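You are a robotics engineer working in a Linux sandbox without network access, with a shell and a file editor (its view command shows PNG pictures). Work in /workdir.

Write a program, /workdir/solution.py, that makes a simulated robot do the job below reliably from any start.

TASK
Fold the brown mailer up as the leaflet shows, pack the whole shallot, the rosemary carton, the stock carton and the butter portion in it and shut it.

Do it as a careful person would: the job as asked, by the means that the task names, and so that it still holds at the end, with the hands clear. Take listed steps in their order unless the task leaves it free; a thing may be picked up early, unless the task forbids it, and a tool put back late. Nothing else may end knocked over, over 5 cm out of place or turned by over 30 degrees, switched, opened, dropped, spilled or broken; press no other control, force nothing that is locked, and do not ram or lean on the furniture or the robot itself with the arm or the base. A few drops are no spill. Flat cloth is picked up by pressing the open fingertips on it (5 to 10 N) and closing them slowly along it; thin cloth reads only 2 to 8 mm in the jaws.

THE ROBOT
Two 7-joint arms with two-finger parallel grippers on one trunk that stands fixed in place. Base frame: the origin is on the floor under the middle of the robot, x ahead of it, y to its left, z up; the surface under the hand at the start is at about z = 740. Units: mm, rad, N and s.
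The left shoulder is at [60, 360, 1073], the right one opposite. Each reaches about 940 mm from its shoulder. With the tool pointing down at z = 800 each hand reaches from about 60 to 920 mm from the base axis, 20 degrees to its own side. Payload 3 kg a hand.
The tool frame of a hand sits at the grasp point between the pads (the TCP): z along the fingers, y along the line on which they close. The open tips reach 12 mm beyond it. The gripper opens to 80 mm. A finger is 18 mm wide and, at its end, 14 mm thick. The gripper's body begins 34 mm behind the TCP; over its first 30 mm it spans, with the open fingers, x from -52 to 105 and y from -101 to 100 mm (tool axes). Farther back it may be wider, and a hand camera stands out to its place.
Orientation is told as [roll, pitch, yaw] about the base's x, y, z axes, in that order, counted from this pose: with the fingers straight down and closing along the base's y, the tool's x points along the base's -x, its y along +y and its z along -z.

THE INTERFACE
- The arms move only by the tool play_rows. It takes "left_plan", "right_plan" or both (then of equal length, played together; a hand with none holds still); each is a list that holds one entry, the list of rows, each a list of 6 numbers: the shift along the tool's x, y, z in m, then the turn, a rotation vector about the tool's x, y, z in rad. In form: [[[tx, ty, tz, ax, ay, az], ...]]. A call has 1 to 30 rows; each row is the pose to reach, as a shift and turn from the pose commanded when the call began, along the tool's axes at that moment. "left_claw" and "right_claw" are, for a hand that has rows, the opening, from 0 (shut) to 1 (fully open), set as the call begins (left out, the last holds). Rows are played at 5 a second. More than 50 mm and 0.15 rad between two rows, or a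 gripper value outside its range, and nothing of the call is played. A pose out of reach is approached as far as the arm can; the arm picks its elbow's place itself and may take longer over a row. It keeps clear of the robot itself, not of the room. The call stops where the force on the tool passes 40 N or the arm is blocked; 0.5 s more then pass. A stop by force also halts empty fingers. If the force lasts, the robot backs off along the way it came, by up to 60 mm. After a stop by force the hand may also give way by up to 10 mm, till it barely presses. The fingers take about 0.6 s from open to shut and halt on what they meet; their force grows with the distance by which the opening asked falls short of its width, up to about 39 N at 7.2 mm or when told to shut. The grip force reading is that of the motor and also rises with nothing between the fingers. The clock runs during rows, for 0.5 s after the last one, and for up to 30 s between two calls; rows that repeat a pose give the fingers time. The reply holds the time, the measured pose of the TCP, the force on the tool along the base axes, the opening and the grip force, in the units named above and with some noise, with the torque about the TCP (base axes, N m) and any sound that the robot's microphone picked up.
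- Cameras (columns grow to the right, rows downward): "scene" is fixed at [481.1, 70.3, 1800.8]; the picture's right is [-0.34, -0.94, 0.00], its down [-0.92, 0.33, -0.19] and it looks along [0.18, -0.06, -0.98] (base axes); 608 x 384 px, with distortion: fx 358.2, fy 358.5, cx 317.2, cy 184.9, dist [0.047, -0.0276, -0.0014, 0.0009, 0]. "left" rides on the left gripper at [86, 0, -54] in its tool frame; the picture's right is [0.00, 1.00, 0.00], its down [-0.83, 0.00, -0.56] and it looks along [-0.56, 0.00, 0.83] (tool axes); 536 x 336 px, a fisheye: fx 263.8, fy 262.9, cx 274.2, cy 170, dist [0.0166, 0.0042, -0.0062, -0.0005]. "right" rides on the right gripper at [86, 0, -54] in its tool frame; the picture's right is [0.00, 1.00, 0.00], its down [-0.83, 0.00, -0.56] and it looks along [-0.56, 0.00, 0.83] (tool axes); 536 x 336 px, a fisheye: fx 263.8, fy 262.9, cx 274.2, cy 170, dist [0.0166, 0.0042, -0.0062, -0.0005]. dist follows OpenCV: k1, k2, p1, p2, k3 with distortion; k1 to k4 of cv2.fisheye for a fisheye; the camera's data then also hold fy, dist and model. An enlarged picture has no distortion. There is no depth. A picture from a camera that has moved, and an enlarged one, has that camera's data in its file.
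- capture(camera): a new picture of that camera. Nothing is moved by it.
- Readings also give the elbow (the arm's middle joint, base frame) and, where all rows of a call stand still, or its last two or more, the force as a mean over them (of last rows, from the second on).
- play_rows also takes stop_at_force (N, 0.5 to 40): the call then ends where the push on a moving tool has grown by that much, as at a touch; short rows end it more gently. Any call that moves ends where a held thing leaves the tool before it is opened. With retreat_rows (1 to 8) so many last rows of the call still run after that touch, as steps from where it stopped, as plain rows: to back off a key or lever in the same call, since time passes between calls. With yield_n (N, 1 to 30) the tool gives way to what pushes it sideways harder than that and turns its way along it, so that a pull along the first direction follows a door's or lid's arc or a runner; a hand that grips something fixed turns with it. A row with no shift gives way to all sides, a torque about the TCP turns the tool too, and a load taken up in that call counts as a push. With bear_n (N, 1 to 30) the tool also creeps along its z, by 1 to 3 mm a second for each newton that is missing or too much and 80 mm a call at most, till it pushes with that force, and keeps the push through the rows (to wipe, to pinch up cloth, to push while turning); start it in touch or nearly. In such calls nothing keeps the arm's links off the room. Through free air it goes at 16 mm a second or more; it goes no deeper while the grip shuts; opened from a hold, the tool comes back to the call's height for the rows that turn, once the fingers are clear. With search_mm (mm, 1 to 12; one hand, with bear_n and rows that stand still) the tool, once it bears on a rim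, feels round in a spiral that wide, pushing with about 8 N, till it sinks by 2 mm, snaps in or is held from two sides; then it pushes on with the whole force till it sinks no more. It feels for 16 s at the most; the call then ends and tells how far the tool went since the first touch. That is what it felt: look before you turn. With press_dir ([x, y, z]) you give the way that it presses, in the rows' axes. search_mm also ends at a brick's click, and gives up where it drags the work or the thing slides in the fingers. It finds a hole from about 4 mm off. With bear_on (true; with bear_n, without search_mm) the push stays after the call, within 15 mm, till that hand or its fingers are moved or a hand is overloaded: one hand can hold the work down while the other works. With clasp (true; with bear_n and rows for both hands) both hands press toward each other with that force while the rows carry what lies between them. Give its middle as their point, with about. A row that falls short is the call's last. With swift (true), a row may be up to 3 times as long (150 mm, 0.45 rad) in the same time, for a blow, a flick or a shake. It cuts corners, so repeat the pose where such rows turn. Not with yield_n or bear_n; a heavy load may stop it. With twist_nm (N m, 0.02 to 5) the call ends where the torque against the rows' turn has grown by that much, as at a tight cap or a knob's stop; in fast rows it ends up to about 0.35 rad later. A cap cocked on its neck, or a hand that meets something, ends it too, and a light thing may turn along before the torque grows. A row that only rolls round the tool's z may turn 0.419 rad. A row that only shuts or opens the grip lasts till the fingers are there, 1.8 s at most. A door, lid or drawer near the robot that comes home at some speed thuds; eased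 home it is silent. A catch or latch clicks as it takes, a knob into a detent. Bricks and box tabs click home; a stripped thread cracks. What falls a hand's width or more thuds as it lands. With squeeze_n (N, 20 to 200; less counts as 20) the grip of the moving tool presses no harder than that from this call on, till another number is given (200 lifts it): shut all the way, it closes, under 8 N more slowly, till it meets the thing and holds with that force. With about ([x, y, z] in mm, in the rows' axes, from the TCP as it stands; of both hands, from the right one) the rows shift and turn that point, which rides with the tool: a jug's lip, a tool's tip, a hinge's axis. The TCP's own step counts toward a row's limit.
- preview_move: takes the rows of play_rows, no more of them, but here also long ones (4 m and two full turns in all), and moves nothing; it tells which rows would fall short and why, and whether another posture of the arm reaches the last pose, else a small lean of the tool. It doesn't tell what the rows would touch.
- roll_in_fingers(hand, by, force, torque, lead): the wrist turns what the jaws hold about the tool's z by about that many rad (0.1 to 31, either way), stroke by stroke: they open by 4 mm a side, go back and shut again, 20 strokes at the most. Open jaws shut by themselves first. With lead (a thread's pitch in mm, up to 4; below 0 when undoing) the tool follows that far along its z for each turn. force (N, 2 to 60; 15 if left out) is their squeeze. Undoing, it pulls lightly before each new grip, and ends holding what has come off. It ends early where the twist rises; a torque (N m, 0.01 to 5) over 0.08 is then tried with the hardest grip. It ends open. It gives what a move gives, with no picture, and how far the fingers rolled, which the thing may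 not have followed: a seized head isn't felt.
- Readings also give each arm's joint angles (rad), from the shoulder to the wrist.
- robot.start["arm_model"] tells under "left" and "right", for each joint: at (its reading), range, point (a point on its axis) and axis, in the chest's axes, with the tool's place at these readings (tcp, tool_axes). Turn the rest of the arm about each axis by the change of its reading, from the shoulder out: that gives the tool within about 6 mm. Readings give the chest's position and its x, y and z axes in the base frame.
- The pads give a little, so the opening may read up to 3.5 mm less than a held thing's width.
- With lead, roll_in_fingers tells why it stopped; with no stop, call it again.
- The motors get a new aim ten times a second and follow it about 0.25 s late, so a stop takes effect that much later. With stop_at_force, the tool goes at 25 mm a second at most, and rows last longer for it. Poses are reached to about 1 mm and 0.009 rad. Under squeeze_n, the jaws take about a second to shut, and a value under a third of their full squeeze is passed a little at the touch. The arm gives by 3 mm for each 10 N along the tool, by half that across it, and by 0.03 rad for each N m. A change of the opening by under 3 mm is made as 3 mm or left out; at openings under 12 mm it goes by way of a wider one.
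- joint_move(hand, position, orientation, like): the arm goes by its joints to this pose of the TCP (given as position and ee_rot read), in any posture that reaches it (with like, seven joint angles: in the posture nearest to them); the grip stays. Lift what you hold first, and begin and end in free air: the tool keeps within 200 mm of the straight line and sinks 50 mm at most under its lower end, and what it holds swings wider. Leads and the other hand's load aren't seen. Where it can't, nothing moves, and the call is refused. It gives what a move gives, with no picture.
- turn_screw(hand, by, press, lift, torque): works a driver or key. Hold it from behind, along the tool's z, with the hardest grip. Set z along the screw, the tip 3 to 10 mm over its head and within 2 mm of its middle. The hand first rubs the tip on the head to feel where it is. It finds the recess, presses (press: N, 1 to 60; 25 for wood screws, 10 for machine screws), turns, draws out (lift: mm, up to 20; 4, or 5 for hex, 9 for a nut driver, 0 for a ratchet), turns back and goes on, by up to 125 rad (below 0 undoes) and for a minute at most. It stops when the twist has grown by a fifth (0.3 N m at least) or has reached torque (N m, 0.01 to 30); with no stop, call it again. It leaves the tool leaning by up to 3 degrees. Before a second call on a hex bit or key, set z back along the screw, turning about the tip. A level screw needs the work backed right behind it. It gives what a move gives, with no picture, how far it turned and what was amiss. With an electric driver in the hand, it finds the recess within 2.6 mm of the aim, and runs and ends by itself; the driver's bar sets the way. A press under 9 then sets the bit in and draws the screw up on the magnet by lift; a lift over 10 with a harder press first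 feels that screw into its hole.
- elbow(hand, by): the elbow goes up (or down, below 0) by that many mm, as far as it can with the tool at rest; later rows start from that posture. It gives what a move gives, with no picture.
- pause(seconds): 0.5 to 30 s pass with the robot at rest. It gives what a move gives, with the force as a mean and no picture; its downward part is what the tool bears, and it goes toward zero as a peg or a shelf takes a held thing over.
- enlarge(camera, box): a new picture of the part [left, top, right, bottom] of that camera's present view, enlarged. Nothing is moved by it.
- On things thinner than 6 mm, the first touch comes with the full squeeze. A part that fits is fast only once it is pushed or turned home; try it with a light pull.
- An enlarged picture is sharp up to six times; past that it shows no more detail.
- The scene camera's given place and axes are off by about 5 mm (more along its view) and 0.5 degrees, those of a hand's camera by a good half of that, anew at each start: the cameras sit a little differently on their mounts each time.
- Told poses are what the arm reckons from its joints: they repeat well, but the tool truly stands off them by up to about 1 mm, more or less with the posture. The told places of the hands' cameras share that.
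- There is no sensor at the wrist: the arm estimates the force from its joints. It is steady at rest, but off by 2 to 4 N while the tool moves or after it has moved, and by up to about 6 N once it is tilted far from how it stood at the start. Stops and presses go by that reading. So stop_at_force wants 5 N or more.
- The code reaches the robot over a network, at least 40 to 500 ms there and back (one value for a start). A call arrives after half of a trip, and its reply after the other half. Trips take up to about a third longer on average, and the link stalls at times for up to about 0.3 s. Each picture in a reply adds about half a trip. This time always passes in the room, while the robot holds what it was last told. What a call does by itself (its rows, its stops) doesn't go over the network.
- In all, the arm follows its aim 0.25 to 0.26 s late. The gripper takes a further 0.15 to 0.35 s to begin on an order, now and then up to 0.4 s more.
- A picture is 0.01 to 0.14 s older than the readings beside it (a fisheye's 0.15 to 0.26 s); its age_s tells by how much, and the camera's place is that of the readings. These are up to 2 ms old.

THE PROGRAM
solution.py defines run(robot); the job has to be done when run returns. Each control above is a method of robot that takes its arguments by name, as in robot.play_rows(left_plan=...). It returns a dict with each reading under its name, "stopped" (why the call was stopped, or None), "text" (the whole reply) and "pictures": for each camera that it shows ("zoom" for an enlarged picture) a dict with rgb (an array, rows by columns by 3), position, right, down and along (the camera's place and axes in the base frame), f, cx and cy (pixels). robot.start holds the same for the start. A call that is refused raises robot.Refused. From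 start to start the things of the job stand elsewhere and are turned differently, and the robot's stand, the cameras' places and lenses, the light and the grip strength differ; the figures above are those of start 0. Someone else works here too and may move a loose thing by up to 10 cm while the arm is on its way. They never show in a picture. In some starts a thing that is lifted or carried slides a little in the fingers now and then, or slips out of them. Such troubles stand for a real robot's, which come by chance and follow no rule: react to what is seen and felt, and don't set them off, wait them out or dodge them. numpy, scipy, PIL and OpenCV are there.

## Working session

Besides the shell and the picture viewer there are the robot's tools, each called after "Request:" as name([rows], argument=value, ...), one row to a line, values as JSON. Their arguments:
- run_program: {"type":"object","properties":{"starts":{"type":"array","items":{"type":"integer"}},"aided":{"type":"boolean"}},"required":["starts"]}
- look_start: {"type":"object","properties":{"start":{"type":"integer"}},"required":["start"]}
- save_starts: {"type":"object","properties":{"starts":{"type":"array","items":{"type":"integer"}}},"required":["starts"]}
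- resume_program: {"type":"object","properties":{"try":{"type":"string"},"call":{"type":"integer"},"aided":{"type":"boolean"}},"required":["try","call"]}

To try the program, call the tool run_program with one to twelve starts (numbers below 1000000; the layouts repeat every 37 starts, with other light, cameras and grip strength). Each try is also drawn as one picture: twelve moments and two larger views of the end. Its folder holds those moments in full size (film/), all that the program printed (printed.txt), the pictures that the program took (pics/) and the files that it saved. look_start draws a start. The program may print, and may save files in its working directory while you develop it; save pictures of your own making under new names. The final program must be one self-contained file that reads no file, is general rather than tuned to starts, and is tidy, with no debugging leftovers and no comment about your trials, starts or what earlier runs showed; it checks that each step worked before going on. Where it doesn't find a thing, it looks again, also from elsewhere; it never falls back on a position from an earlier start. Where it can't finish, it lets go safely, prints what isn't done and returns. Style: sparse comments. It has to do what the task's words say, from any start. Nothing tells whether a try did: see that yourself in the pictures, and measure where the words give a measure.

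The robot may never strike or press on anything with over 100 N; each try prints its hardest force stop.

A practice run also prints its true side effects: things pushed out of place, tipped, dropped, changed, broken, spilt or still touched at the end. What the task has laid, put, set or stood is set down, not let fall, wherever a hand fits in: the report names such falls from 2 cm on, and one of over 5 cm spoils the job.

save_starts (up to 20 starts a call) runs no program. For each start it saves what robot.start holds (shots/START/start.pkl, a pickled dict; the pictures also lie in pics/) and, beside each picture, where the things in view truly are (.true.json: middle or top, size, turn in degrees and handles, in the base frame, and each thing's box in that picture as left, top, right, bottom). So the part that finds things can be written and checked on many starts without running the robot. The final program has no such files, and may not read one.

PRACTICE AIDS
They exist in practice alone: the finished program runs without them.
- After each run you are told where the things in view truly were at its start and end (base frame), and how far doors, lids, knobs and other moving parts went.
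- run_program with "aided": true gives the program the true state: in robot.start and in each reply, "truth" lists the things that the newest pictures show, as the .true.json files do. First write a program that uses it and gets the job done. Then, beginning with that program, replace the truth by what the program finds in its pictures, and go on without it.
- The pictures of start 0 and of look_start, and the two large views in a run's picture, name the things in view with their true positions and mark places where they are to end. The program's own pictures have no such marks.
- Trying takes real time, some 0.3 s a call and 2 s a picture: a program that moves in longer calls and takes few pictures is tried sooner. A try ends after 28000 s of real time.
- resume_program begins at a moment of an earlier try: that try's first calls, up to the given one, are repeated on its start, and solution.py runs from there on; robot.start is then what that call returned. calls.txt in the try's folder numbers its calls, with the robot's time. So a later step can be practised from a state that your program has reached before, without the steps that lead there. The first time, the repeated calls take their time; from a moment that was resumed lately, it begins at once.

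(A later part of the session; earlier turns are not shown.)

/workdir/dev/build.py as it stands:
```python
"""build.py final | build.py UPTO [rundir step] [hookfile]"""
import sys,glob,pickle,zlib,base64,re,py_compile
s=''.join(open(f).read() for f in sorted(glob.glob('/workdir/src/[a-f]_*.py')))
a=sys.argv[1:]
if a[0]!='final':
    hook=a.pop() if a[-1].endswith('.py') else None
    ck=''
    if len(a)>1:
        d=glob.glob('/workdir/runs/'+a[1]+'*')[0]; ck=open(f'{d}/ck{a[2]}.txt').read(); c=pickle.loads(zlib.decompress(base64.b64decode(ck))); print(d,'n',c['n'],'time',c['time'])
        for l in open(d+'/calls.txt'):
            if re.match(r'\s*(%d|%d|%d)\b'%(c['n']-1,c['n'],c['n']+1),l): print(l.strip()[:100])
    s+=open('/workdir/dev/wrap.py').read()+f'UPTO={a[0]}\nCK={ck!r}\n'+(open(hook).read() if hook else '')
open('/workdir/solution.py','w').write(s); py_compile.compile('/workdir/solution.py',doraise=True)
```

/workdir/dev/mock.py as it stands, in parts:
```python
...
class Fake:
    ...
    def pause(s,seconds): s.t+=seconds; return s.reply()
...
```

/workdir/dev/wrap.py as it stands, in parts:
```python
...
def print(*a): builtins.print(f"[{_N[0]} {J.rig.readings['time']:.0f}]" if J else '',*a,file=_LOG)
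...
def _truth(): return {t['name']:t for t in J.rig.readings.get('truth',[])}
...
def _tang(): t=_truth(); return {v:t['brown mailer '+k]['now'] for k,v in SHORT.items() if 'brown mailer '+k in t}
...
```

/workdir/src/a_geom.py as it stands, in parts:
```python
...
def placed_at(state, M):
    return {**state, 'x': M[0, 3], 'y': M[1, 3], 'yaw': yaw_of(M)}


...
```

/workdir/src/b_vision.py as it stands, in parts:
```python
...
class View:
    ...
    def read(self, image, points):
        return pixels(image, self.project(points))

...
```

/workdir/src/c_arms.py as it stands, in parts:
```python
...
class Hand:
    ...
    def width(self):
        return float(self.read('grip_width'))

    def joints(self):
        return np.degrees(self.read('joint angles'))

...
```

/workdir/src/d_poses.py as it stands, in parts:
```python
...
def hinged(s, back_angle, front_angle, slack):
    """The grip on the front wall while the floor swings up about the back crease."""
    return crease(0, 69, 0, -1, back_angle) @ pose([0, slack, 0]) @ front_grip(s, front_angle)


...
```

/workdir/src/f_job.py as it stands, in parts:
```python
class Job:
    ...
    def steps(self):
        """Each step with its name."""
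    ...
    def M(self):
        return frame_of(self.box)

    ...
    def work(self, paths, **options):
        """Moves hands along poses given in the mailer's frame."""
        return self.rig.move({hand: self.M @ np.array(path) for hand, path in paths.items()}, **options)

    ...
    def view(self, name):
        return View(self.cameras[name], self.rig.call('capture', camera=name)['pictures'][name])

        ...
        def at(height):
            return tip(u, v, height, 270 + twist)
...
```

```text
truly, at the end (base frame, mm): brown mailer middle [491.0, 3.0, 741.0], turned -90.0 degrees; brown mailer inside top [495.0, 3.0, 743.0], turned -90.0 degrees; rosemary seedling middle [455.0, -470.0, 791.0], turned -90.0 degrees; purple basil seedling middle [550.0, -470.0, 791.0], turned -90.0 degrees; golden thyme seedling middle [360.0, -470.0, 791.0], turned -90.0 degrees; brown mailer left wall top middle [492.0, 108.0, 805.0], turned to 79.5 degrees (shut 90.0, open 0.0); brown mailer right wall top middle [491.0, -102.0, 805.0], turned to 85.3 degrees (shut 90.0, open 0.0); brown mailer left outer wall middle [492.0, 112.0, 773.0], turned to 89.7 degrees (shut 90.0, open 0.0); brown mailer left front ear middle [454.0, 108.0, 772.0], turned to 89.6 degrees (shut 90.0, open 0.0); brown mailer left inner wall middle [492.0, 104.0, 775.0], turned to 99.7 degrees (shut 90.0, open 0.0); brown mailer right outer wall middle [491.0, -105.0, 773.0], turned to 89.6 degrees (shut 90.0, open 0.0); brown mailer left lid wing middle [491.0, 98.0, 780.0], turned to 95.0 degrees (shut 90.0, open 0.0); brown mailer right front ear middle [452.0, -102.0, 772.0], turned to 89.6 degrees (shut 90.0, open 0.0); brown mailer right lid wing middle [489.0, -93.0, 780.0], turned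 to 92.1 degrees (shut 90.0, open 0.0); brown mailer right inner wall middle [491.0, -98.0, 774.0], turned to 94.0 degrees (shut 90.0, open 0.0); brown mailer left back ear middle [529.0, 108.0, 771.0], turned to 89.6 degrees (shut 90.0, open 0.0)
truly, parts that move: brown mailer tuck flap turns from 90 (shut) to 0 (open) degrees: 0 at the start, -0.1 to 112.6 on the way, 90 at the end; brown mailer lid turns from 90 (shut) to 0 (open) degrees: -0 at the start, -1 to 89.7 on the way, 89.7 at the end; brown mailer right lid wing turns from 90 (shut) to 0 (open) degrees: 0 at the start, -0.5 to 155.6 on the way, 92.1 at the end; brown mailer front wall turns from 90 (shut) to 0 (open) degrees: -0 at the start, -0 to 126.6 on the way, 89.2 at the end; brown mailer right front ear turns from 90 (shut) to 0 (open) degrees: -0 at the start, -0 to 139.3 on the way, 89.6 at the end; brown mailer left lid wing turns from 90 (shut) to 0 (open) degrees: 0 at the start, 0 to 160.5 on the way, 95 at the end; brown mailer back wall turns from 90 (shut) to 0 (open) degrees: 0 at the start, 0 to 136.7 on the way, 91.2 at the end; brown mailer right back ear turns from 90 (shut) to 0 (open) degrees: -0 at the start, -0 to 140.4 on the way, 89.6 at the end
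The mailer is folded, packed and shut.

start 131: the program ran to its end; ended at 951 s after 484 calls; force stops 0; side effects: none; picture: runs/105_start131/film.png
truly, at the start (base frame, mm): brown mailer middle [671.0, -216.0, 742.0], turned 2.0 degrees; whole shallot middle [547.0, 367.0, 755.0], turned -115.0 degrees; brown mailer inside top [671.0, -212.0, 743.0], turned 2.0 degrees; rosemary carton middle [510.0, 191.0, 751.0], turned 161.0 degrees; stock carton middle [400.0, -220.0, 751.0], turned 87.0 degrees; butter portion middle [487.0, -429.0, 751.0], turned -67.0 degrees; brown mailer tuck flap middle [661.0, 78.0, 742.0], turned to 0.0 degrees (shut 90.0, open 0.0); brown mailer left lid wing middle [543.0, -19.0, 742.0], turned to 0.0 degrees (shut 90.0, open 0.0); brown mailer front wall middle [674.0, -316.0, 742.0], turned to -0.0 degrees (shut 90.0, open 0.0); brown mailer left front ear middle [538.0, -320.0, 742.0], turned to -0.0 degrees (shut 90.0, open 0.0); brown mailer lid middle [664.0, -17.0, 742.0], turned to -0.0 degrees (shut 90.0, open 0.0); brown mailer left outer wall middle [531.0, -221.0, 742.0], turned to 0.0 degrees (shut 90.0, open 0.0); brown mailer left wall top middle [496.0, -222.0, 742.0], turned to -0.0 degrees (shut 90.0, open 0.0); brown mailer left inner wall middle [462.0, -223.0, 742.0], turned to -0.0 degrees (shut 90.0, open 0.0); brown mailer right front ear middle [810.0, -311.0, 742.0], turned to -0.0 degrees (shut 90.0, open 0.0); brown mailer back wall middle [667.0, -116.0, 742.0], turned to 0.0 degrees (shut 90.0, open 0.0)
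truly, at the end (base frame, mm): brown mailer middle [481.0, -3.0, 741.0], turned -89.0 degrees; brown mailer inside top [485.0, -3.0, 743.0], turned -89.0 degrees; rosemary carton middle [487.0, 41.0, 754.0], turned -178.0 degrees; stock carton middle [473.0, -58.0, 754.0], turned 1.0 degrees; butter portion middle [510.0, -18.0, 754.0], turned 4.0 degrees; brown mailer right wall top middle [484.0, -108.0, 805.0], turned to 80.6 degrees (shut 90.0, open 0.0); decaf pod middle [532.0, 470.0, 762.0], turned 60.0 degrees; brown mailer left wall top middle [479.0, 102.0, 805.0], turned to 89.1 degrees (shut 90.0, open 0.0); brown mailer right outer wall middle [484.0, -111.0, 773.0], turned to 89.6 degrees (shut 90.0, open 0.0); brown mailer right lid wing middle [482.0, -100.0, 780.0], turned to 89.0 degrees (shut 90.0, open 0.0); brown mailer right front ear middle [445.0, -109.0, 772.0], turned to 89.6 degrees (shut 90.0, open 0.0); brown mailer right inner wall middle [484.0, -104.0, 775.0], turned to 98.6 degrees (shut 90.0, open 0.0); brown mailer left outer wall middle [478.0, 105.0, 773.0], turned to 89.6 degrees (shut 90.0, open 0.0); brown mailer left lid wing middle [477.0, 94.0, 780.0], turned to 90.0 degrees (shut 90.0, open 0.0); brown mailer right back ear middle [521.0, -107.0, 771.0], turned to 89.6 degrees (shut 90.0, open 0.0); brown mailer left inner wall middle [479.0, 98.0, 774.0], turned to 90.2 degrees (shut 90.0, open 0.0)
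truly, parts that move: brown mailer tuck flap turns from 90 (shut) to 0 (open) degrees: 0 at the start, -0.1 to 109.9 on the way, 89.9 at the end; brown mailer left lid wing turns from 90 (shut) to 0 (open) degrees: 0 at the start, 0 to 168.8 on the way, 90 at the end; brown mailer front wall turns from 90 (shut) to 0 (open) degrees: -0 at the start, -0 to 126.4 on the way, 89.2 at the end; brown mailer left front ear turns from 90 (shut) to 0 (open) degrees: -0 at the start, -0 to 143.3 on the way, 89.6 at the end; brown mailer lid turns from 90 (shut) to 0 (open) degrees: -0 at the start, -1.1 to 89.7 on the way, 89.7 at the end; brown mailer left outer wall turns from 90 (shut) to 0 (open) degrees: 0 at the start, -0.6 to 93.8 on the way, 89.6 at the end; brown mailer left wall top turns from 90 (shut) to 0 (open) degrees: -0 at the start, -0 to 98.5 on the way, 89.1 at the end; brown mailer left inner wall turns from 90 (shut) to 0 (open) degrees: -0 at the start, -0 to 110.3 on the way, 90.2 at the end
The mailer is folded, packed and shut.
```

```bash
cd /workdir; for s in 121 129 126; do echo == $s; sed -n 95,215p runs/105_start$s/calls.txt | awk '{printf "%s %.0f %s|", $1,$2,substr($4,1,2)} NR%16==0{print ""}'; echo; ls runs/105_start$s/film | tr '\n' ' '; ls runs/105_start$s/pics | grep png | tr '\n' ' ' | sed 's/.png//g' | cut -c1-700; echo; done; python3 - <<'E'
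from PIL import Image
im=Image.new('RGB',(1280,1200))
for i,s in enumerate((121,129)):
    im.paste(Image.open(f'runs/105_start{s}/film.png').crop((0,0,1280,600)),(0,600*i))
im.save('/tmp/m.png')
E
```

```text
== 121
95 215 pl|96 217 pl|97 219 pl|98 222 pl|99 229 pl|100 236 pl|101 240 pl|102 242 pl|103 244 pl|104 245 pl|105 246 ca|106 246 ca|107 248 pa|108 249 pl|109 251 pl|110 253 pl|
111 258 pl|112 260 jo|113 261 pl|114 265 pl|115 266 pl|116 266 ca|117 267 ca|118 268 pl|119 270 pl|120 272 pl|121 273 pl|122 275 pl|123 276 ca|124 276 ca|125 278 pl|126 280 pl|
127 287 pl|128 289 pl|129 292 pl|130 297 pl|131 310 pa|132 316 pl|133 321 pl|134 326 pl|135 339 pa|136 344 pl|137 345 pl|138 347 pl|139 348 pl|140 349 ca|141 349 ca|142 351 pa|
143 352 pl|144 354 pl|145 356 pl|146 357 pl|147 360 pl|148 362 pl|149 363 ca|150 363 ca|151 367 jo|152 369 pl|153 370 pl|154 370 ca|155 371 ca|156 372 pl|157 374 pl|158 376 pl|
159 378 pl|160 385 pl|161 388 pl|162 392 pl|163 405 pa|164 412 pl|165 417 pl|166 422 pl|167 435 pa|168 439 pl|169 440 pl|170 443 pl|171 444 pl|172 444 ca|173 445 ca|174 446 pa|
175 448 pl|176 450 pl|177 451 pl|178 453 pl|179 456 pl|180 458 pl|181 459 ca|182 459 ca|183 463 pl|184 464 pl|185 464 ca|186 465 ca|187 466 pl|188 468 pl|189 470 pl|190 473 pl|
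191 479 pl|192 482 pl|193 487 pl|194 500 pa|195 507 pl|196 511 pl|197 516 pl|198 529 pa|199 534 pl|200 535 pl|201 537 pl|202 538 pl|203 539 ca|204 539 ca|205 541 pa|206 542 pl|
207 544 pl|208 546 pl|209 547 pl|210 550 pl|211 552 pl|212 553 ca|213 553 ca|214 556 jo|215 558 pl|
00_0s.png 01_46s.png 02_71s.png 03_112s.png 04_167s.png 05_236s.png 06_297s.png 07_435s.png 08_607s.png 09_802s.png 10_892s.png 11_1028s.png 000_left 000_right 000_scene 002_left 003_right 004_scene 005_zoom 008_left 009_right 011_left 012_right 016_right 031_left 048_right 077_left 078_right 094_left 095_right 118_left 119_right 132_left 133_right 145_left 146_right 152_left 153_right 173_left 174_right 183_left 184_right 188_left 189_right 209_left 210_right 219_left 220_right 223_left 224_right 243_left 244_right 253_left 254_right 258_left 259_right 278_left 279_right 288_left 289_right 292_left 293_right 312_left 313_right 321_left 322_right 326_left 327_right 346_left 347_right 355_left 356_right 361_left 362_right 380_left 381_right 389_left 390_right 395_left 396_right 414_left 415_right 

== 129
95 191 pl|96 191 ca|97 191 ca|98 192 pa|99 194 pl|100 195 pl|101 197 pl|102 199 jo|103 201 jo|104 203 pl|105 205 jo|106 206 pl|107 209 pl|108 210 pl|109 210 ca|110 210 ca|
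111 212 pl|112 213 pl|113 216 pl|114 216 pl|115 218 jo|116 220 jo|117 222 jo|118 223 pl|119 223 ca|120 223 ca|121 224 pl|122 227 pl|123 234 pl|124 235 pl|125 237 jo|126 238 jo|
127 240 jo|128 241 pl|129 246 pl|130 259 pa|131 265 pl|132 270 pl|133 275 pl|134 287 pa|135 292 pl|136 293 pl|137 294 pl|138 295 pl|139 296 ca|140 296 ca|141 297 pa|142 298 pl|
143 300 pl|144 302 pl|145 303 pl|146 306 pl|147 308 jo|148 309 pl|149 309 ca|150 309 ca|151 312 pl|152 313 pl|153 313 ca|154 314 ca|155 315 pl|156 316 pl|157 318 pl|158 320 pl|
159 327 pl|160 329 pl|161 334 pl|162 346 pa|163 353 pl|164 358 pl|165 362 pl|166 375 pa|167 380 pl|168 380 pl|169 382 pl|170 383 pl|171 384 ca|172 384 ca|173 385 pa|174 386 pl|
175 388 pl|176 389 pl|177 391 pl|178 393 pl|179 396 pl|180 396 ca|181 396 ca|182 399 pl|183 400 pl|184 401 ca|185 401 ca|186 402 pl|187 404 pl|188 406 pl|189 407 pl|190 414 pl|
191 416 pl|192 421 pl|193 434 pa|194 440 pl|195 445 pl|196 449 pl|197 462 pa|198 467 pl|199 468 pl|200 469 pl|201 470 pl|202 470 ca|203 471 ca|204 472 pa|205 473 pl|206 475 pl|
207 476 pl|208 478 pl|209 480 pl|210 483 pl|211 483 ca|212 483 ca|213 486 pl|214 487 pl|215 487 ca|
00_0s.png 01_44s.png 02_69s.png 03_105s.png 04_155s.png 05_199s.png 06_287s.png 07_375s.png 08_531s.png 09_733s.png 10_826s.png 11_920s.png 000_left 000_right 000_scene 002_left 003_right 004_scene 005_zoom 007_left 008_right 011_left 012_right 015_left 031_left 060_left 061_right 081_left 082_right 105_left 107_right 120_left 121_right 135_left 136_right 146_left 147_right 170_left 171_right 181_left 182_right 185_left 186_right 206_left 207_right 216_left 217_right 220_left 221_right 241_left 242_right 250_left 251_right 254_left 255_right 274_left 275_right 284_left 285_right 289_left 290_right 309_left 310_right 319_left 320_right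 323_left 324_right 343_left 344_right 352_left 353_right 357_left 358_right 376_left 377_right 386_left 387_right 390_left 391_right 409_left 410_right 

== 126
95 203 pl|96 205 pl|97 206 pl|98 206 ca|99 206 ca|100 208 pa|101 209 pl|102 210 pl|103 212 pl|104 214 jo|105 216 jo|106 217 pl|107 219 pl|108 222 pl|109 224 pl|110 224 ca|
111 224 ca|112 225 pl|113 226 pl|114 228 pl|115 229 pl|116 231 pl|117 231 ca|118 231 ca|119 232 pl|120 235 pl|121 241 pl|122 243 pl|123 245 pl|124 250 pl|125 263 pa|126 269 pl|
127 274 pl|128 278 pl|129 291 pa|130 295 pl|131 296 pl|132 298 pl|133 299 pl|134 299 ca|135 300 ca|136 302 pl|137 303 pl|138 306 jo|139 308 jo|140 310 jo|141 312 pl|142 314 pl|
143 314 ca|144 314 ca|145 315 pl|146 316 pl|147 318 pl|148 320 pl|149 326 pl|150 328 pl|151 329 pl|152 330 pl|153 333 pl|154 333 ca|155 333 ca|156 334 pl|157 336 jo|158 336 pl|
159 338 pl|160 338 ca|161 338 ca|162 339 pl|163 340 pl|164 342 pl|165 344 pl|166 345 pl|167 346 ca|168 346 ca|169 347 pl|170 349 pl|171 350 pl|172 354 pl|173 365 pa|174 368 pl|
175 370 pl|176 370 ca|177 370 ca|178 372 pl|179 374 pl|180 374 pl|181 380 pl|182 391 pa|183 394 pl|184 397 pl|185 397 ca|186 397 ca|187 398 pl|188 400 pl|189 401 pl|190 403 pl|
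191 405 pl|192 406 pl|193 409 jo|194 411 jo|195 413 jo|196 415 pl|197 416 pl|198 416 ca|199 416 ca|200 417 pl|201 419 pl|202 421 pl|203 422 pl|204 424 pl|205 424 ca|206 424 ca|
207 427 jo|208 428 pl|209 430 pl|210 431 pl|211 435 pl|212 446 pa|213 449 pl|214 451 jo|215 452 jo|
00_0s.png 01_43s.png 02_71s.png 03_110s.png 04_163s.png 05_235s.png 06_306s.png 07_435s.png 08_595s.png 09_777s.png 10_863s.png 11_969s.png 000_left 000_right 000_scene 002_left 003_right 004_scene 005_zoom 007_left 008_right 011_left 012_right 015_right 032_left 045_left 073_left 074_right 090_left 091_right 108_left 109_right 122_left 123_right 136_left 137_right 143_left 144_right 164_left 165_right 174_left 175_right 186_left 187_right 192_left 193_right 200_left 201_right 210_left 211_right 220_left 221_right 234_left 235_right 241_left 242_right 254_left 255_right 264_left 265_right 277_left 278_right 289_left 290_right 326_left 327_right 335_left 336_right 342_left 343_right 355_left 356_right 376_left 377_right 384_right 390_right 392_left 393_right 403_right 407_left 413_left 415_left 416_right 426_left 430_right 436_ri
```

View /tmp/m.png

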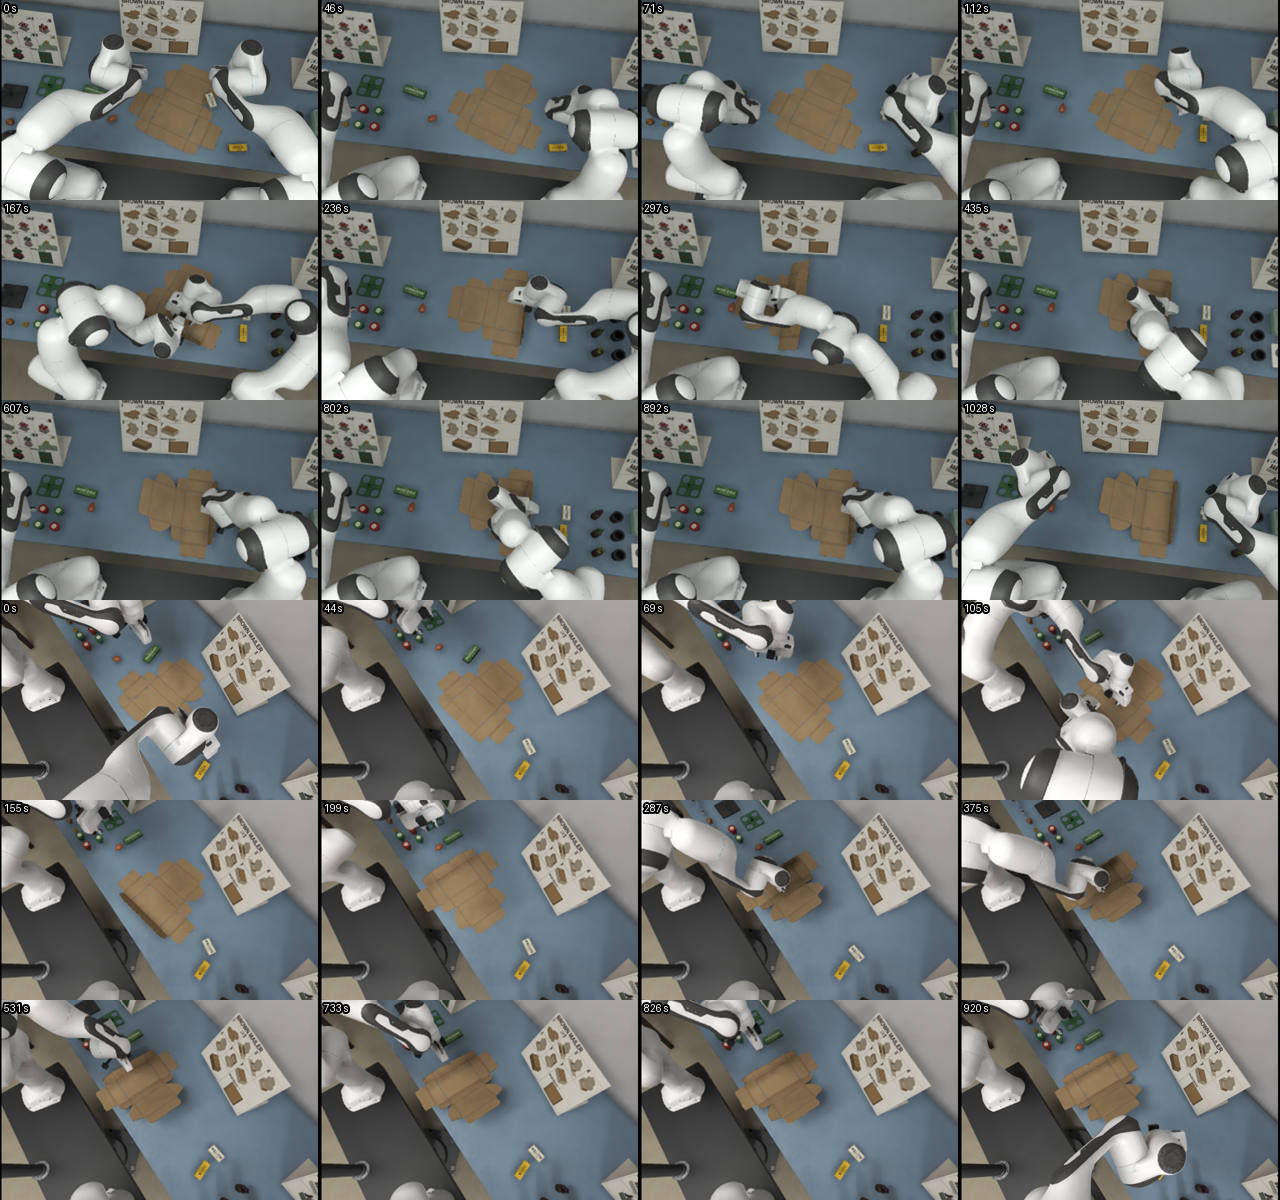

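```bash
cd /workdir; for d in runs/0[6-9]*; do [ -f $d/log.txt ] || continue; r=$(grep -A400 "== 2 " $d/log.txt | grep -m1 -E "obs check|Trouble: the crease back" | grep -o -E "back=[0-9/]+|front=[0-9/]+|stands at [0-9]+" | tr '\n' ' '); [ -n "$r" ] && echo -n "${d:5}: $r| "; done; echo; grep -l "crease back" runs/*/log.txt; python3 - <<'E'
import json,glob
for run in ('091_start55','091_start49'):
  T=[json.loads(l) for l in open(f'runs/{run}/trace.jsonl')]
  print(run)
  for r in T:
    if 'raise_back' in r['at'] and r['c']!='capture' and ('swing' in r['at'] or 'pause' in r['c'] or 'unpinch' in r['at']): print(r['n'],r['at'][:40],{k:v for k,v in r['ta'].items() if k in('front','back','lid')},r['tm'] and [round(x) for x in r['tm']])
E
python3 - <<'E'
from PIL import Image
im=Image.new('RGB',(1216,768))
for i,f in enumerate(['121/film/06_297s','126/film/06_306s','121/film/07_435s','129/film/06_287s']):
    im.paste(Image.open(f'runs/105_start{f}.png').resize((608,384)),(608*(i%2),384*(i//2)))
im.save('/tmp/m.png')
E
```

```text
074_start14: front=77/75 back=61/62 | 074_start31: front=77/75 back=62/63 | 074_start5: front=76/74 back=60/61 | 075_start14: front=78/74 back=68/65 | 081_start31: front=78/75 back=62/63 | 082_start10: front=77/75 back=61/62 | 082_start30: front=78/75 back=60/61 | 084_start16: front=78/75 back=60/60 | 084_start17: front=77/74 back=62/64 | 084_start18: front=78/75 back=57/58 | 084_start23: front=78/75 back=59/60 | 086_start15: front=76/74 back=63/63 | 086_start25: front=76/74 back=61/62 | 086_start27: front=77/74 back=61/64 | 086_start28: front=77/74 back=61/63 | 086_start29: front=77/75 back=60/60 | 087_start19: front=75/74 back=63/64 | 087_start21: front=79/75 back=61/62 | 087_start22: front=78/75 back=61/62 | 087_start24: front=77/74 back=62/64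 | 088_start1: front=78/75 back=57/58 | 088_start26: front=77/75 back=60/61 | 088_start33: front=75/74 back=60/60 | 088_start34: front=77/75 back=60/61 | 088_start36: front=77/75 back=60/61 | 089_start3: front=76/75 back=61/62 | 089_start41: front=78/74 back=62/63 | 089_start56: front=75/74 back=61/62 | 089_start59: front=77/75 back=61/62 | 089_start67: front=75/74 back=62/63 | 089_start68: front=77/75 back=61/63 | 090_start37: front=74/74 back=62/62 | 090_start39: front=77/74 back=63/64 | 090_start42: front=78/74 back=59/61 | 090_start43: front=78/75 back=59/61 | 090_start44: front=78/75 back=60/62 | 090_start45: front=78/74 back=60/62 | 090_start46: front=79/75 back=57/58 | 090_start48: front=78/75 back=58/59 | 091_start49: front=79/75 back=62/63 | 091_start50: front=77/75 back=59/60 | 091_start52: front=76/74 back=63/64 | 091_start53: front=78/75 back=57/58 | 091_start54: front=76/74 back=61/61 | 091_start55: front=77/74 back=63/64 | 091_start57: front=78/74 back=61/62 | 091_start60: front=78/74 back=61/62 | 097_start62: front=77/75 back=61/62 | 097_start64: front=77/75 back=61/62 | 097_start65: front=78/75 back=62/63 | 097_start66: front=75/74 back=64/64 | 097_start69: front=77/74 back=62/63 | 097_start72: front=78/75 back=62/63 | 097_start75: front=79/74 back=62/64 | 097_start77: front=77/74 back=63/64 | 099_start113: front=78/75 back=62/63 | 
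091_start55
88 unpinch:1593<raise_back:1626 {'front': 59.1, 'back': 0.3} [481, 119, -180, 742]
89 unpinch:1595<raise_back:1626 {'front': 52.6, 'back': -0.0} [481, 120, -180, 742]
90 unpinch:1596<raise_back:1626 {'front': 52.6, 'back': -0.0} [481, 120, -180, 742]
93 withdraw:1236<raise_back:1628 {'front': 52.6, 'back': -0.0} [481, 120, -180, 742]
115 swing:1634<raise_back:1645 {'front': 20.9, 'back': 83.9, 'lid': -0.0} [477, 80, -178, 810]
118 swing:1634<raise_back:1650 {'front': 18.2, 'back': 136.5, 'lid': 1.4} [469, 48, -172, 789]
119 raise_back:1651 {'front': 18.3, 'back': 136.5, 'lid': 1.4} [469, 48, -172, 789]
120 swing:1634<raise_back:1652 {'front': 30.7, 'back': 64.0} [480, 86, 180, 801]
121 swing:1634<raise_back:1652 {'front': 69.1, 'back': 62.9} [480, 120, 180, 742]
122 swing:1634<raise_back:1653 {'front': 126.0, 'back': 57.7, 'lid': -0.4} [480, 120, 180, 742]
123 raise_back:1654 {'front': 126.0, 'back': 57.8, 'lid': -0.4} [480, 120, 180, 742]
124 swing:1634<raise_back:1655 {'front': 74.8, 'back': 63.4} [479, 121, 180, 742]
125 unpinch:1593<raise_back:1656 {'front': 74.8, 'back': 63.5} [479, 121, 180, 742]
126 unpinch:1595<raise_back:1656 {'front': 74.4, 'back': 63.5} [479, 121, 180, 741]
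127 unpinch:1596<raise_back:1656 {'front': 74.4, 'back': 63.5, 'lid': -0.4} [479, 121, 180, 741]
091_start49
103 unpinch:1593<raise_back:1626 {'front': 59.4, 'back': -0.0} [478, -119, 0, 742]
104 unpinch:1595<raise_back:1626 {'front': 55.0, 'back': -0.0} [478, -119, 0, 742]
105 unpinch:1596<raise_back:1626 {'front': 55.0, 'back': -0.0} [478, -119, 0, 742]
108 withdraw:1236<raise_back:1628 {'front': 55.0, 'back': -0.0} [478, -119, 0, 742]
131 swing:1634<raise_back:1645 {'front': 17.7, 'back': 85.3, 'lid': -0.0} [476, -78, -2, 810]
137 swing:1634<raise_back:1650 {'front': 15.7, 'back': 136.5, 'lid': 2.9} [470, -50, -8, 790]
138 raise_back:1651 {'front': 15.7, 'back': 136.6, 'lid': 2.9} [470, -50, -8, 790]
139 swing:1634<raise_back:1652 {'front': 31.1, 'back': 64.3} [479, -86, 0, 801]
140 swing:1634<raise_back:1652 {'front': 69.1, 'back': 62.8} [479, -120, 0, 742]
141 swing:1634<raise_back:1653 {'front': 126.3, 'back': 57.3, 'lid': -0.4} [480, -120, 0, 741]
142 raise_back:1654 {'front': 126.6, 'back': 57.1, 'lid': -0.4} [480, -120, 0, 741]
143 swing:1634<raise_back:1655 {'front': 75.0, 'back': 62.4} [480, -120, 0, 741]
144 unpinch:1593<raise_back:1656 {'front': 75.0, 'back': 62.5, 'lid': -0.4} [480, -120, 0, 741]
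145 unpinch:1595<raise_back:1656 {'front': 74.8, 'back': 62.6} [480, -120, 0, 741]
146 unpinch:1596<raise_back:1656 {'front': 74.8, 'back': 62.6, 'lid': -0.4} [480, -120, 0, 741]
```

View /tmp/m.png

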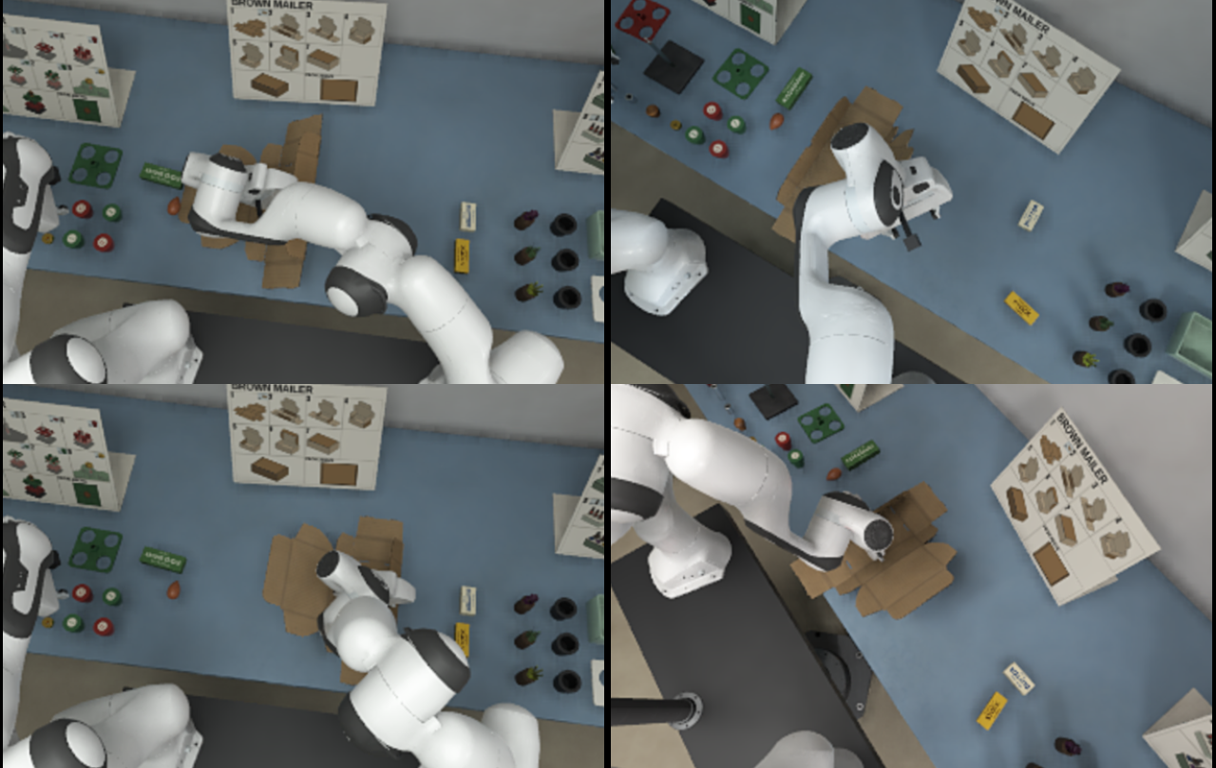

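```bash
cd /workdir; cat > dev/h_back.py <<'E'
def hook(job):
    hand=job.rig.right; s=-1
    for h in job.hands: h.aim=h.at(); h.holds=None
    hand.holds='mailer'; job.rig.patience=3
    job.box=placed_at({'front':55,'back':30},hand.at()@inv(hinged(s,87,12,7))); print(job.box, job.M.round(2))
    def show(tag):
        t=_truth(); A=_tang()
        print(tag,{k:A.get(k) for k in('front','back','lid','flap')},{k[13:]:t[k]['centre'] for k in('brown mailer','brown mailer lid','brown mailer tuck flap') if k in t},hand.read('wrist_force'),hand.width(),hand.joints().round())
    def swing(*keys):
        for a,b in zip(keys,keys[1:]):
            job.work({hand:[hinged(s,*key) for key in steps([a,b],5)]},speed=12,spin=4.6); show(b)
    show('start')
    swing((87,12,7),(110,15,7),(125,15,7),(138,15,7))
    job.rig.pause(12); show('pause'); job.view('scene')
    swing((138,15,7),(110,15,6),(85,20,3),(60,30,0),(30,45,0),(0,70,0))
    swing((0,70,0),(0,100,0),(0,127,0))
    job.rig.pause(12); show('pause'); job.view('scene')
    swing((0,127,0),(0,100,0),(0,75,0))
E
python3 dev/build.py 1 099_start113 2 dev/h_back.py
```

```text
/workdir/runs/099_start113 n 92 time 200.5
91 198.8 s joint_move
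92 200.5 s play_rows
93 205.5 s joint_move
```

Request:
resume_program(try="105_start121", call=129, aided=true)

```text
start 121: the program ran to its end; ended at 351 s after 17 calls; force stops 0; side effects: kit box front is still touched; picture: runs/106_start121/film.png
truly, at the start (base frame, mm): brown mailer middle [422.0, -12.0, 741.0], turned -109.0 degrees; whole shallot middle [384.0, 301.0, 755.0], turned -53.0 degrees; brown mailer inside top [426.0, -13.0, 743.0], turned -109.0 degrees; rosemary carton middle [517.0, 424.0, 751.0], turned 78.0 degrees; stock carton middle [314.0, -338.0, 751.0], turned -80.0 degrees; butter portion middle [544.0, -191.0, 754.0], turned -155.0 degrees; brown mailer left inner wall middle [489.0, 186.0, 741.0], turned to 0.0 degrees (shut 90.0, open 0.0); brown mailer left wall top middle [478.0, 154.0, 741.0], turned to 0.0 degrees (shut 90.0, open 0.0); brown mailer left outer wall middle [467.0, 121.0, 741.0], turned to 0.0 degrees (shut 90.0, open 0.0); brown mailer right lid wing middle [575.0, -191.0, 741.0], turned to -0.0 degrees (shut 90.0, open 0.0); brown mailer right back ear middle [473.0, -173.0, 742.0], turned to 0.0 degrees (shut 90.0, open 0.0); brown mailer left front ear middle [372.0, 148.0, 741.0], turned to -0.0 degrees (shut 90.0, open 0.0); brown mailer left back ear middle [560.0, 85.0, 741.0], turned to 0.0 degrees (shut 90.0, open 0.0); brown mailer right wall top middle [367.0, -178.0, 742.0], turned to -0.0 degrees (shut 90.0, open 0.0); brown mailer right inner wall middle [356.0, -210.0, 742.0], turned to 0.0 degrees (shut 90.0, open 0.0); brown mailer right outer wall middle [378.0, -145.0, 742.0], turned to 0.0 degrees (shut 90.0, open 0.0)
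truly, at the end (base frame, mm): brown mailer middle [480.0, -122.0, 742.0], turned 0.0 degrees; whole shallot middle [431.0, 419.0, 755.0], turned -6.0 degrees; brown mailer inside top [480.0, -118.0, 743.0], turned 0.0 degrees; rosemary carton middle [513.0, 470.0, 751.0], turned 81.0 degrees; stock carton middle [389.0, -362.0, 751.0], turned 0.0 degrees; butter portion middle [499.0, -376.0, 751.0], turned 180.0 degrees; brown mailer front wall middle [479.0, -199.0, 772.0], turned to 75.1 degrees (shut 90.0, open 0.0); brown mailer left front ear middle [343.0, -198.0, 771.0], turned to 0.0 degrees (shut 90.0, open 0.0); brown mailer left outer wall middle [340.0, -121.0, 742.0], turned to 0.2 degrees (shut 90.0, open 0.0); brown mailer right front ear middle [615.0, -199.0, 771.0], turned to 0.0 degrees (shut 90.0, open 0.0); brown mailer left wall top middle [305.0, -121.0, 742.0], turned to -0.0 degrees (shut 90.0, open 0.0); brown mailer back wall middle [480.0, -26.0, 758.0], turned to 32.0 degrees (shut 90.0, open 0.0); brown mailer right outer wall middle [620.0, -123.0, 742.0], turned to 0.2 degrees (shut 90.0, open 0.0); brown mailer left inner wall middle [270.0, -121.0, 742.0], turned to -0.0 degrees (shut 90.0, open 0.0); brown mailer left back ear middle [344.0, -26.0, 758.0], turned to 0.2 degrees (shut 90.0, open 0.0); brown mailer right wall top middle [654.0, -123.0, 742.0], turned to -0.0 degrees (shut 90.0, open 0.0)
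truly, parts that move: brown mailer left inner wall turns from 90 (shut) to 0 (open) degrees: 0 at the start, 0 to 0 on the way, -0 at the end; brown mailer left wall top turns from 90 (shut) to 0 (open) degrees: 0 at the start, 0 to 0 on the way, -0 at the end; brown mailer left outer wall turns from 90 (shut) to 0 (open) degrees: 0 at the start, -4.8 to 0.2 on the way, 0.2 at the end; brown mailer right lid wing turns from 90 (shut) to 0 (open) degrees: -0 at the start, -0 to 0.1 on the way, 0.1 at the end; brown mailer right back ear turns from 90 (shut) to 0 (open) degrees: 0 at the start, 0 to 0.1 on the way, 0.1 at the end; brown mailer left front ear turns from 90 (shut) to 0 (open) degrees: -0 at the start, -0 to -0 on the way, 0 at the end; brown mailer left back ear turns from 90 (shut) to 0 (open) degrees: 0 at the start, 0 to 0.2 on the way, 0.2 at the end; brown mailer right wall top turns from 90 (shut) to 0 (open) degrees: -0 at the start, -0 to -0 on the way, -0 at the end
```

```bash
cd /workdir; cp final_0010.py solution.py; cat runs/106*/log.txt; ls runs/106*/pics; python3 - <<'E'
import json,glob,numpy as np
for d in sorted(glob.glob('runs/09[0-17]*')):
  T=[json.loads(l) for l in open(d+'/trace.jsonl')]
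  P=[r for r in T if 'raise_back' in r['at'] and r['c']=='pause' and 'withdraw' not in r['at']][:2]
  if len(P)<2: continue
  h='left' if P[0]['left_grip_width']<10 else 'right'
  print(d[5:],h[0],*[(np.degrees(r[h+'_joint angles']).round().astype(int).tolist(),r['ta'].get('back')) for r in P])
E
```

```text
[93 292] {'front': 55, 'back': 30, 'x': np.float64(480.6494233856837), 'y': np.float64(-121.47973870334835), 'yaw': np.float64(-0.28647889756541167)} [[   1.      0.      0.    480.65]
 [  -0.      1.      0.   -121.48]
 [   0.      0.      1.    740.  ]
 [   0.      0.      0.      1.  ]]
[93 292] start {'front': 47.1, 'back': 45.9, 'lid': None, 'flap': None} {'': [480.0, -17.0, 817.0]} [ 0. -2. -1.] 2.7 [  1.   9.  39. 132. -17.  48.  52.]
[94 295] (110, 15, 7) {'front': 66.5, 'back': 54.8, 'lid': None, 'flap': None} {'': [481.0, 29.0, 805.0]} [-0.3 -2.5 -1.3] 2.7 [ 23.  32.  33. 102. -36.  85.  71.]
[95 297] (125, 15, 7) {'front': 89.1, 'back': 50.3, 'lid': None, 'flap': None} {'': [480.0, 66.0, 795.0]} [-0.2 -2.6  2.2] 2.7 [ 37.  49.  27.  80. -41. 105.  72.]
[96 299] (138, 15, 7) {'front': 113.1, 'back': 39.0, 'lid': None, 'flap': None} {'': [481.0, 99.0, 786.0]} [ 0.1 -1.2  1.1] 2.7 [ 49.  68.  21.  52. -45. 122.  66.]
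[97 312] pause {'front': 113.7, 'back': 38.7, 'lid': None, 'flap': None} {'': [481.0, 99.0, 786.0]} [ 0.  -1.   0.7] 2.7 [ 50.  68.  21.  52. -45. 122.  66.]
[99 315] (110, 15, 6) {'front': 73.0, 'back': 47.1, 'lid': None, 'flap': None} {'': [480.0, 36.0, 811.0]} [ 0.9 -0.9 -1.5] 2.7 [ 22.  33.  34. 102. -36.  85.  71.]
[100 318] (85, 20, 3) {'front': 55.7, 'back': 41.7, 'lid': None, 'flap': None} {'': [481.0, -20.0, 823.0]} [ 1.5 -1.7 -0.4] 2.7 [  4.  12.  37. 128. -22.  56.  57.]
[101 321] (60, 30, 0) {'front': 46.4, 'back': 37.9, 'lid': None, 'flap': None} {'': [480.0, -73.0, 813.0]} [-0.2 -0.6 -1. ] 2.7 [ -4.   1.  35. 144.  -1.  35.  32.]
[102 324] (30, 45, 0) {'front': 45.9, 'back': 32.6, 'lid': None, 'flap': None} {'': [480.0, -113.0, 776.0]} [-1.  -0.2 -0.6] 2.7 [ -9.   5.  32. 152.  32.  21.  -7.]
[103 327] (0, 70, 0) {'front': 70.0, 'back': 31.8, 'lid': None, 'flap': None} {'': [480.0, -122.0, 742.0]} [ 0.7 -0.4 -0.9] 2.7 [-19.  21.  39. 151.  43.   9. -25.]
[104 330] (0, 100, 0) {'front': 99.1, 'back': 32.7, 'lid': None, 'flap': None} {'': [480.0, -121.0, 742.0]} [ 2.5 -1.4  0. ] 2.7 [ 40.  18. -14. 146. -12.  22.  39.]
[105 332] (0, 127, 0) {'front': 126.4, 'back': 32.9, 'lid': None, 'flap': None} {'': [480.0, -121.0, 741.0]} [-1.2 -1.5  1.5] 2.7 [ 56.  28. -19. 131. -26.  50.  59.]
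[106 345] pause {'front': 126.0, 'back': 32.6, 'lid': None, 'flap': None} {'': [480.0, -121.0, 742.0]} [-1.3  0.3  0. ] 2.7 [ 56.  28. -19. 131. -26.  49.  59.]
[108 348] (0, 100, 0) {'front': 99.5, 'back': 32.8, 'lid': None, 'flap': None} {'': [479.0, -121.0, 742.0]} [ 0.7 -1.2 -1.7] 2.7 [ 39.  17. -13. 146. -13.  22.  39.]
[109 351] (0, 75, 0) {'front': 75.1, 'back': 32.0, 'lid': None, 'flap': None} {'': [480.0, -122.0, 742.0]} [ 0.9 -1.6  0.3] 2.7 [ -8.  18.  29. 151.  34.   9. -13.]
161_scene.json
161_scene.png
167_scene.json
167_scene.png
177_scene.json
177_scene.png
090_start37 l ([-90, -81, 119, 57, 16, 113, 36], 136.7) ([-72, -63, 116, 130, 37, 53, 13], 54.9)
090_start39 r ([52, 68, 16, 50, -42, 122, 64], 136.7) ([63, 30, -25, 131, -22, 48, 56], 57.6)
090_start42 l ([-92, -81, 120, 55, 16, 114, 37], 136.5) ([-73, -63, 117, 130, 36, 53, 14], 55.5)
090_start43 l ([-91, -81, 119, 56, 16, 114, 36], 137.3) ([-73, -64, 116, 130, 37, 53, 14], 55.1)
090_start44 l ([-91, -82, 119, 54, 17, 114, 36], 136.9) ([-73, -63, 116, 130, 37, 54, 14], 55.1)
090_start45 l ([50, 67, 21, 53, -45, 123, 67], 136.7) ([58, 28, -21, 132, -26, 48, 59], 57.8)
090_start46 r ([48, 65, 23, 57, -46, 122, 68], 136.8) ([57, 27, -20, 132, -27, 48, 59], 56.7)
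090_start48 r ([51, 65, 16, 54, -41, 121, 66], 136.3) ([63, 29, -27, 132, -22, 47, 56], 57.0)
091_start49 r ([65, 65, -9, 55, -24, 115, 58], 136.6) ([87, 40, -48, 132, 2, 45, 39], 57.1)
091_start50 r ([63, 65, -6, 55, -26, 116, 59], 137.1) ([85, 38, -46, 132, -2, 45, 41], 56.9)
091_start52 l ([50, 67, 19, 52, -44, 122, 66], 136.3) ([58, 28, -22, 131, -25, 48, 58], 58.2)
091_start53 r ([68, 65, -14, 56, -21, 114, 56], 136.7) ([92, 43, -51, 132, 7, 45, 35], 56.9)
091_start54 l ([-92, -82, 118, 53, 17, 115, 37], 136.5) ([-73, -64, 116, 129, 38, 54, 14], 55.2)
091_start55 l ([52, 67, 15, 52, -41, 122, 64], 136.5) ([63, 30, -26, 131, -22, 48, 56], 57.8)
091_start57 r ([65, 65, -8, 54, -25, 116, 58], 136.9) ([87, 39, -48, 132, 1, 44, 39], 57.9)
091_start60 r ([-87, -80, 118, 61, 17, 112, 36], 136.5) ([-69, -62, 116, 133, 38, 53, 15], 55.7)
097_start62 l ([53, 67, 15, 52, -41, 121, 64], 136.8) ([64, 30, -27, 131, -21, 48, 55], 57.4)
097_start64 l ([52, 67, 15, 52, -42, 122, 64], 136.8) ([63, 30, -26, 131, -22, 47, 56], 57.4)
097_start65 l ([50, 68, 20, 50, -45, 123, 65], 136.6) ([57, 28, -20, 130, -26, 49, 59], 57.4)
097_start66 l ([53, 67, 15, 51, -41, 122, 64], 136.4) ([64, 29, -27, 131, -21, 47, 56], 58.5)
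097_start69 l ([50, 68, 19, 51, -45, 123, 65], 136.4) ([58, 28, -21, 131, -26, 49, 59], 57.9)
097_start72 l ([53, 67, 15, 51, -41, 122, 64], 136.7) ([64, 30, -26, 131, -21, 47, 56], 57.8)
097_start75 r ([52, 67, 15, 52, -41, 121, 65], 136.4) ([64, 29, -26, 131, -22, 47, 56], 57.8)
097_start77 l ([50, 67, 20, 52, -45, 122, 66], 136.6) ([58, 28, -21, 131, -25, 48, 58], 57.8)
```

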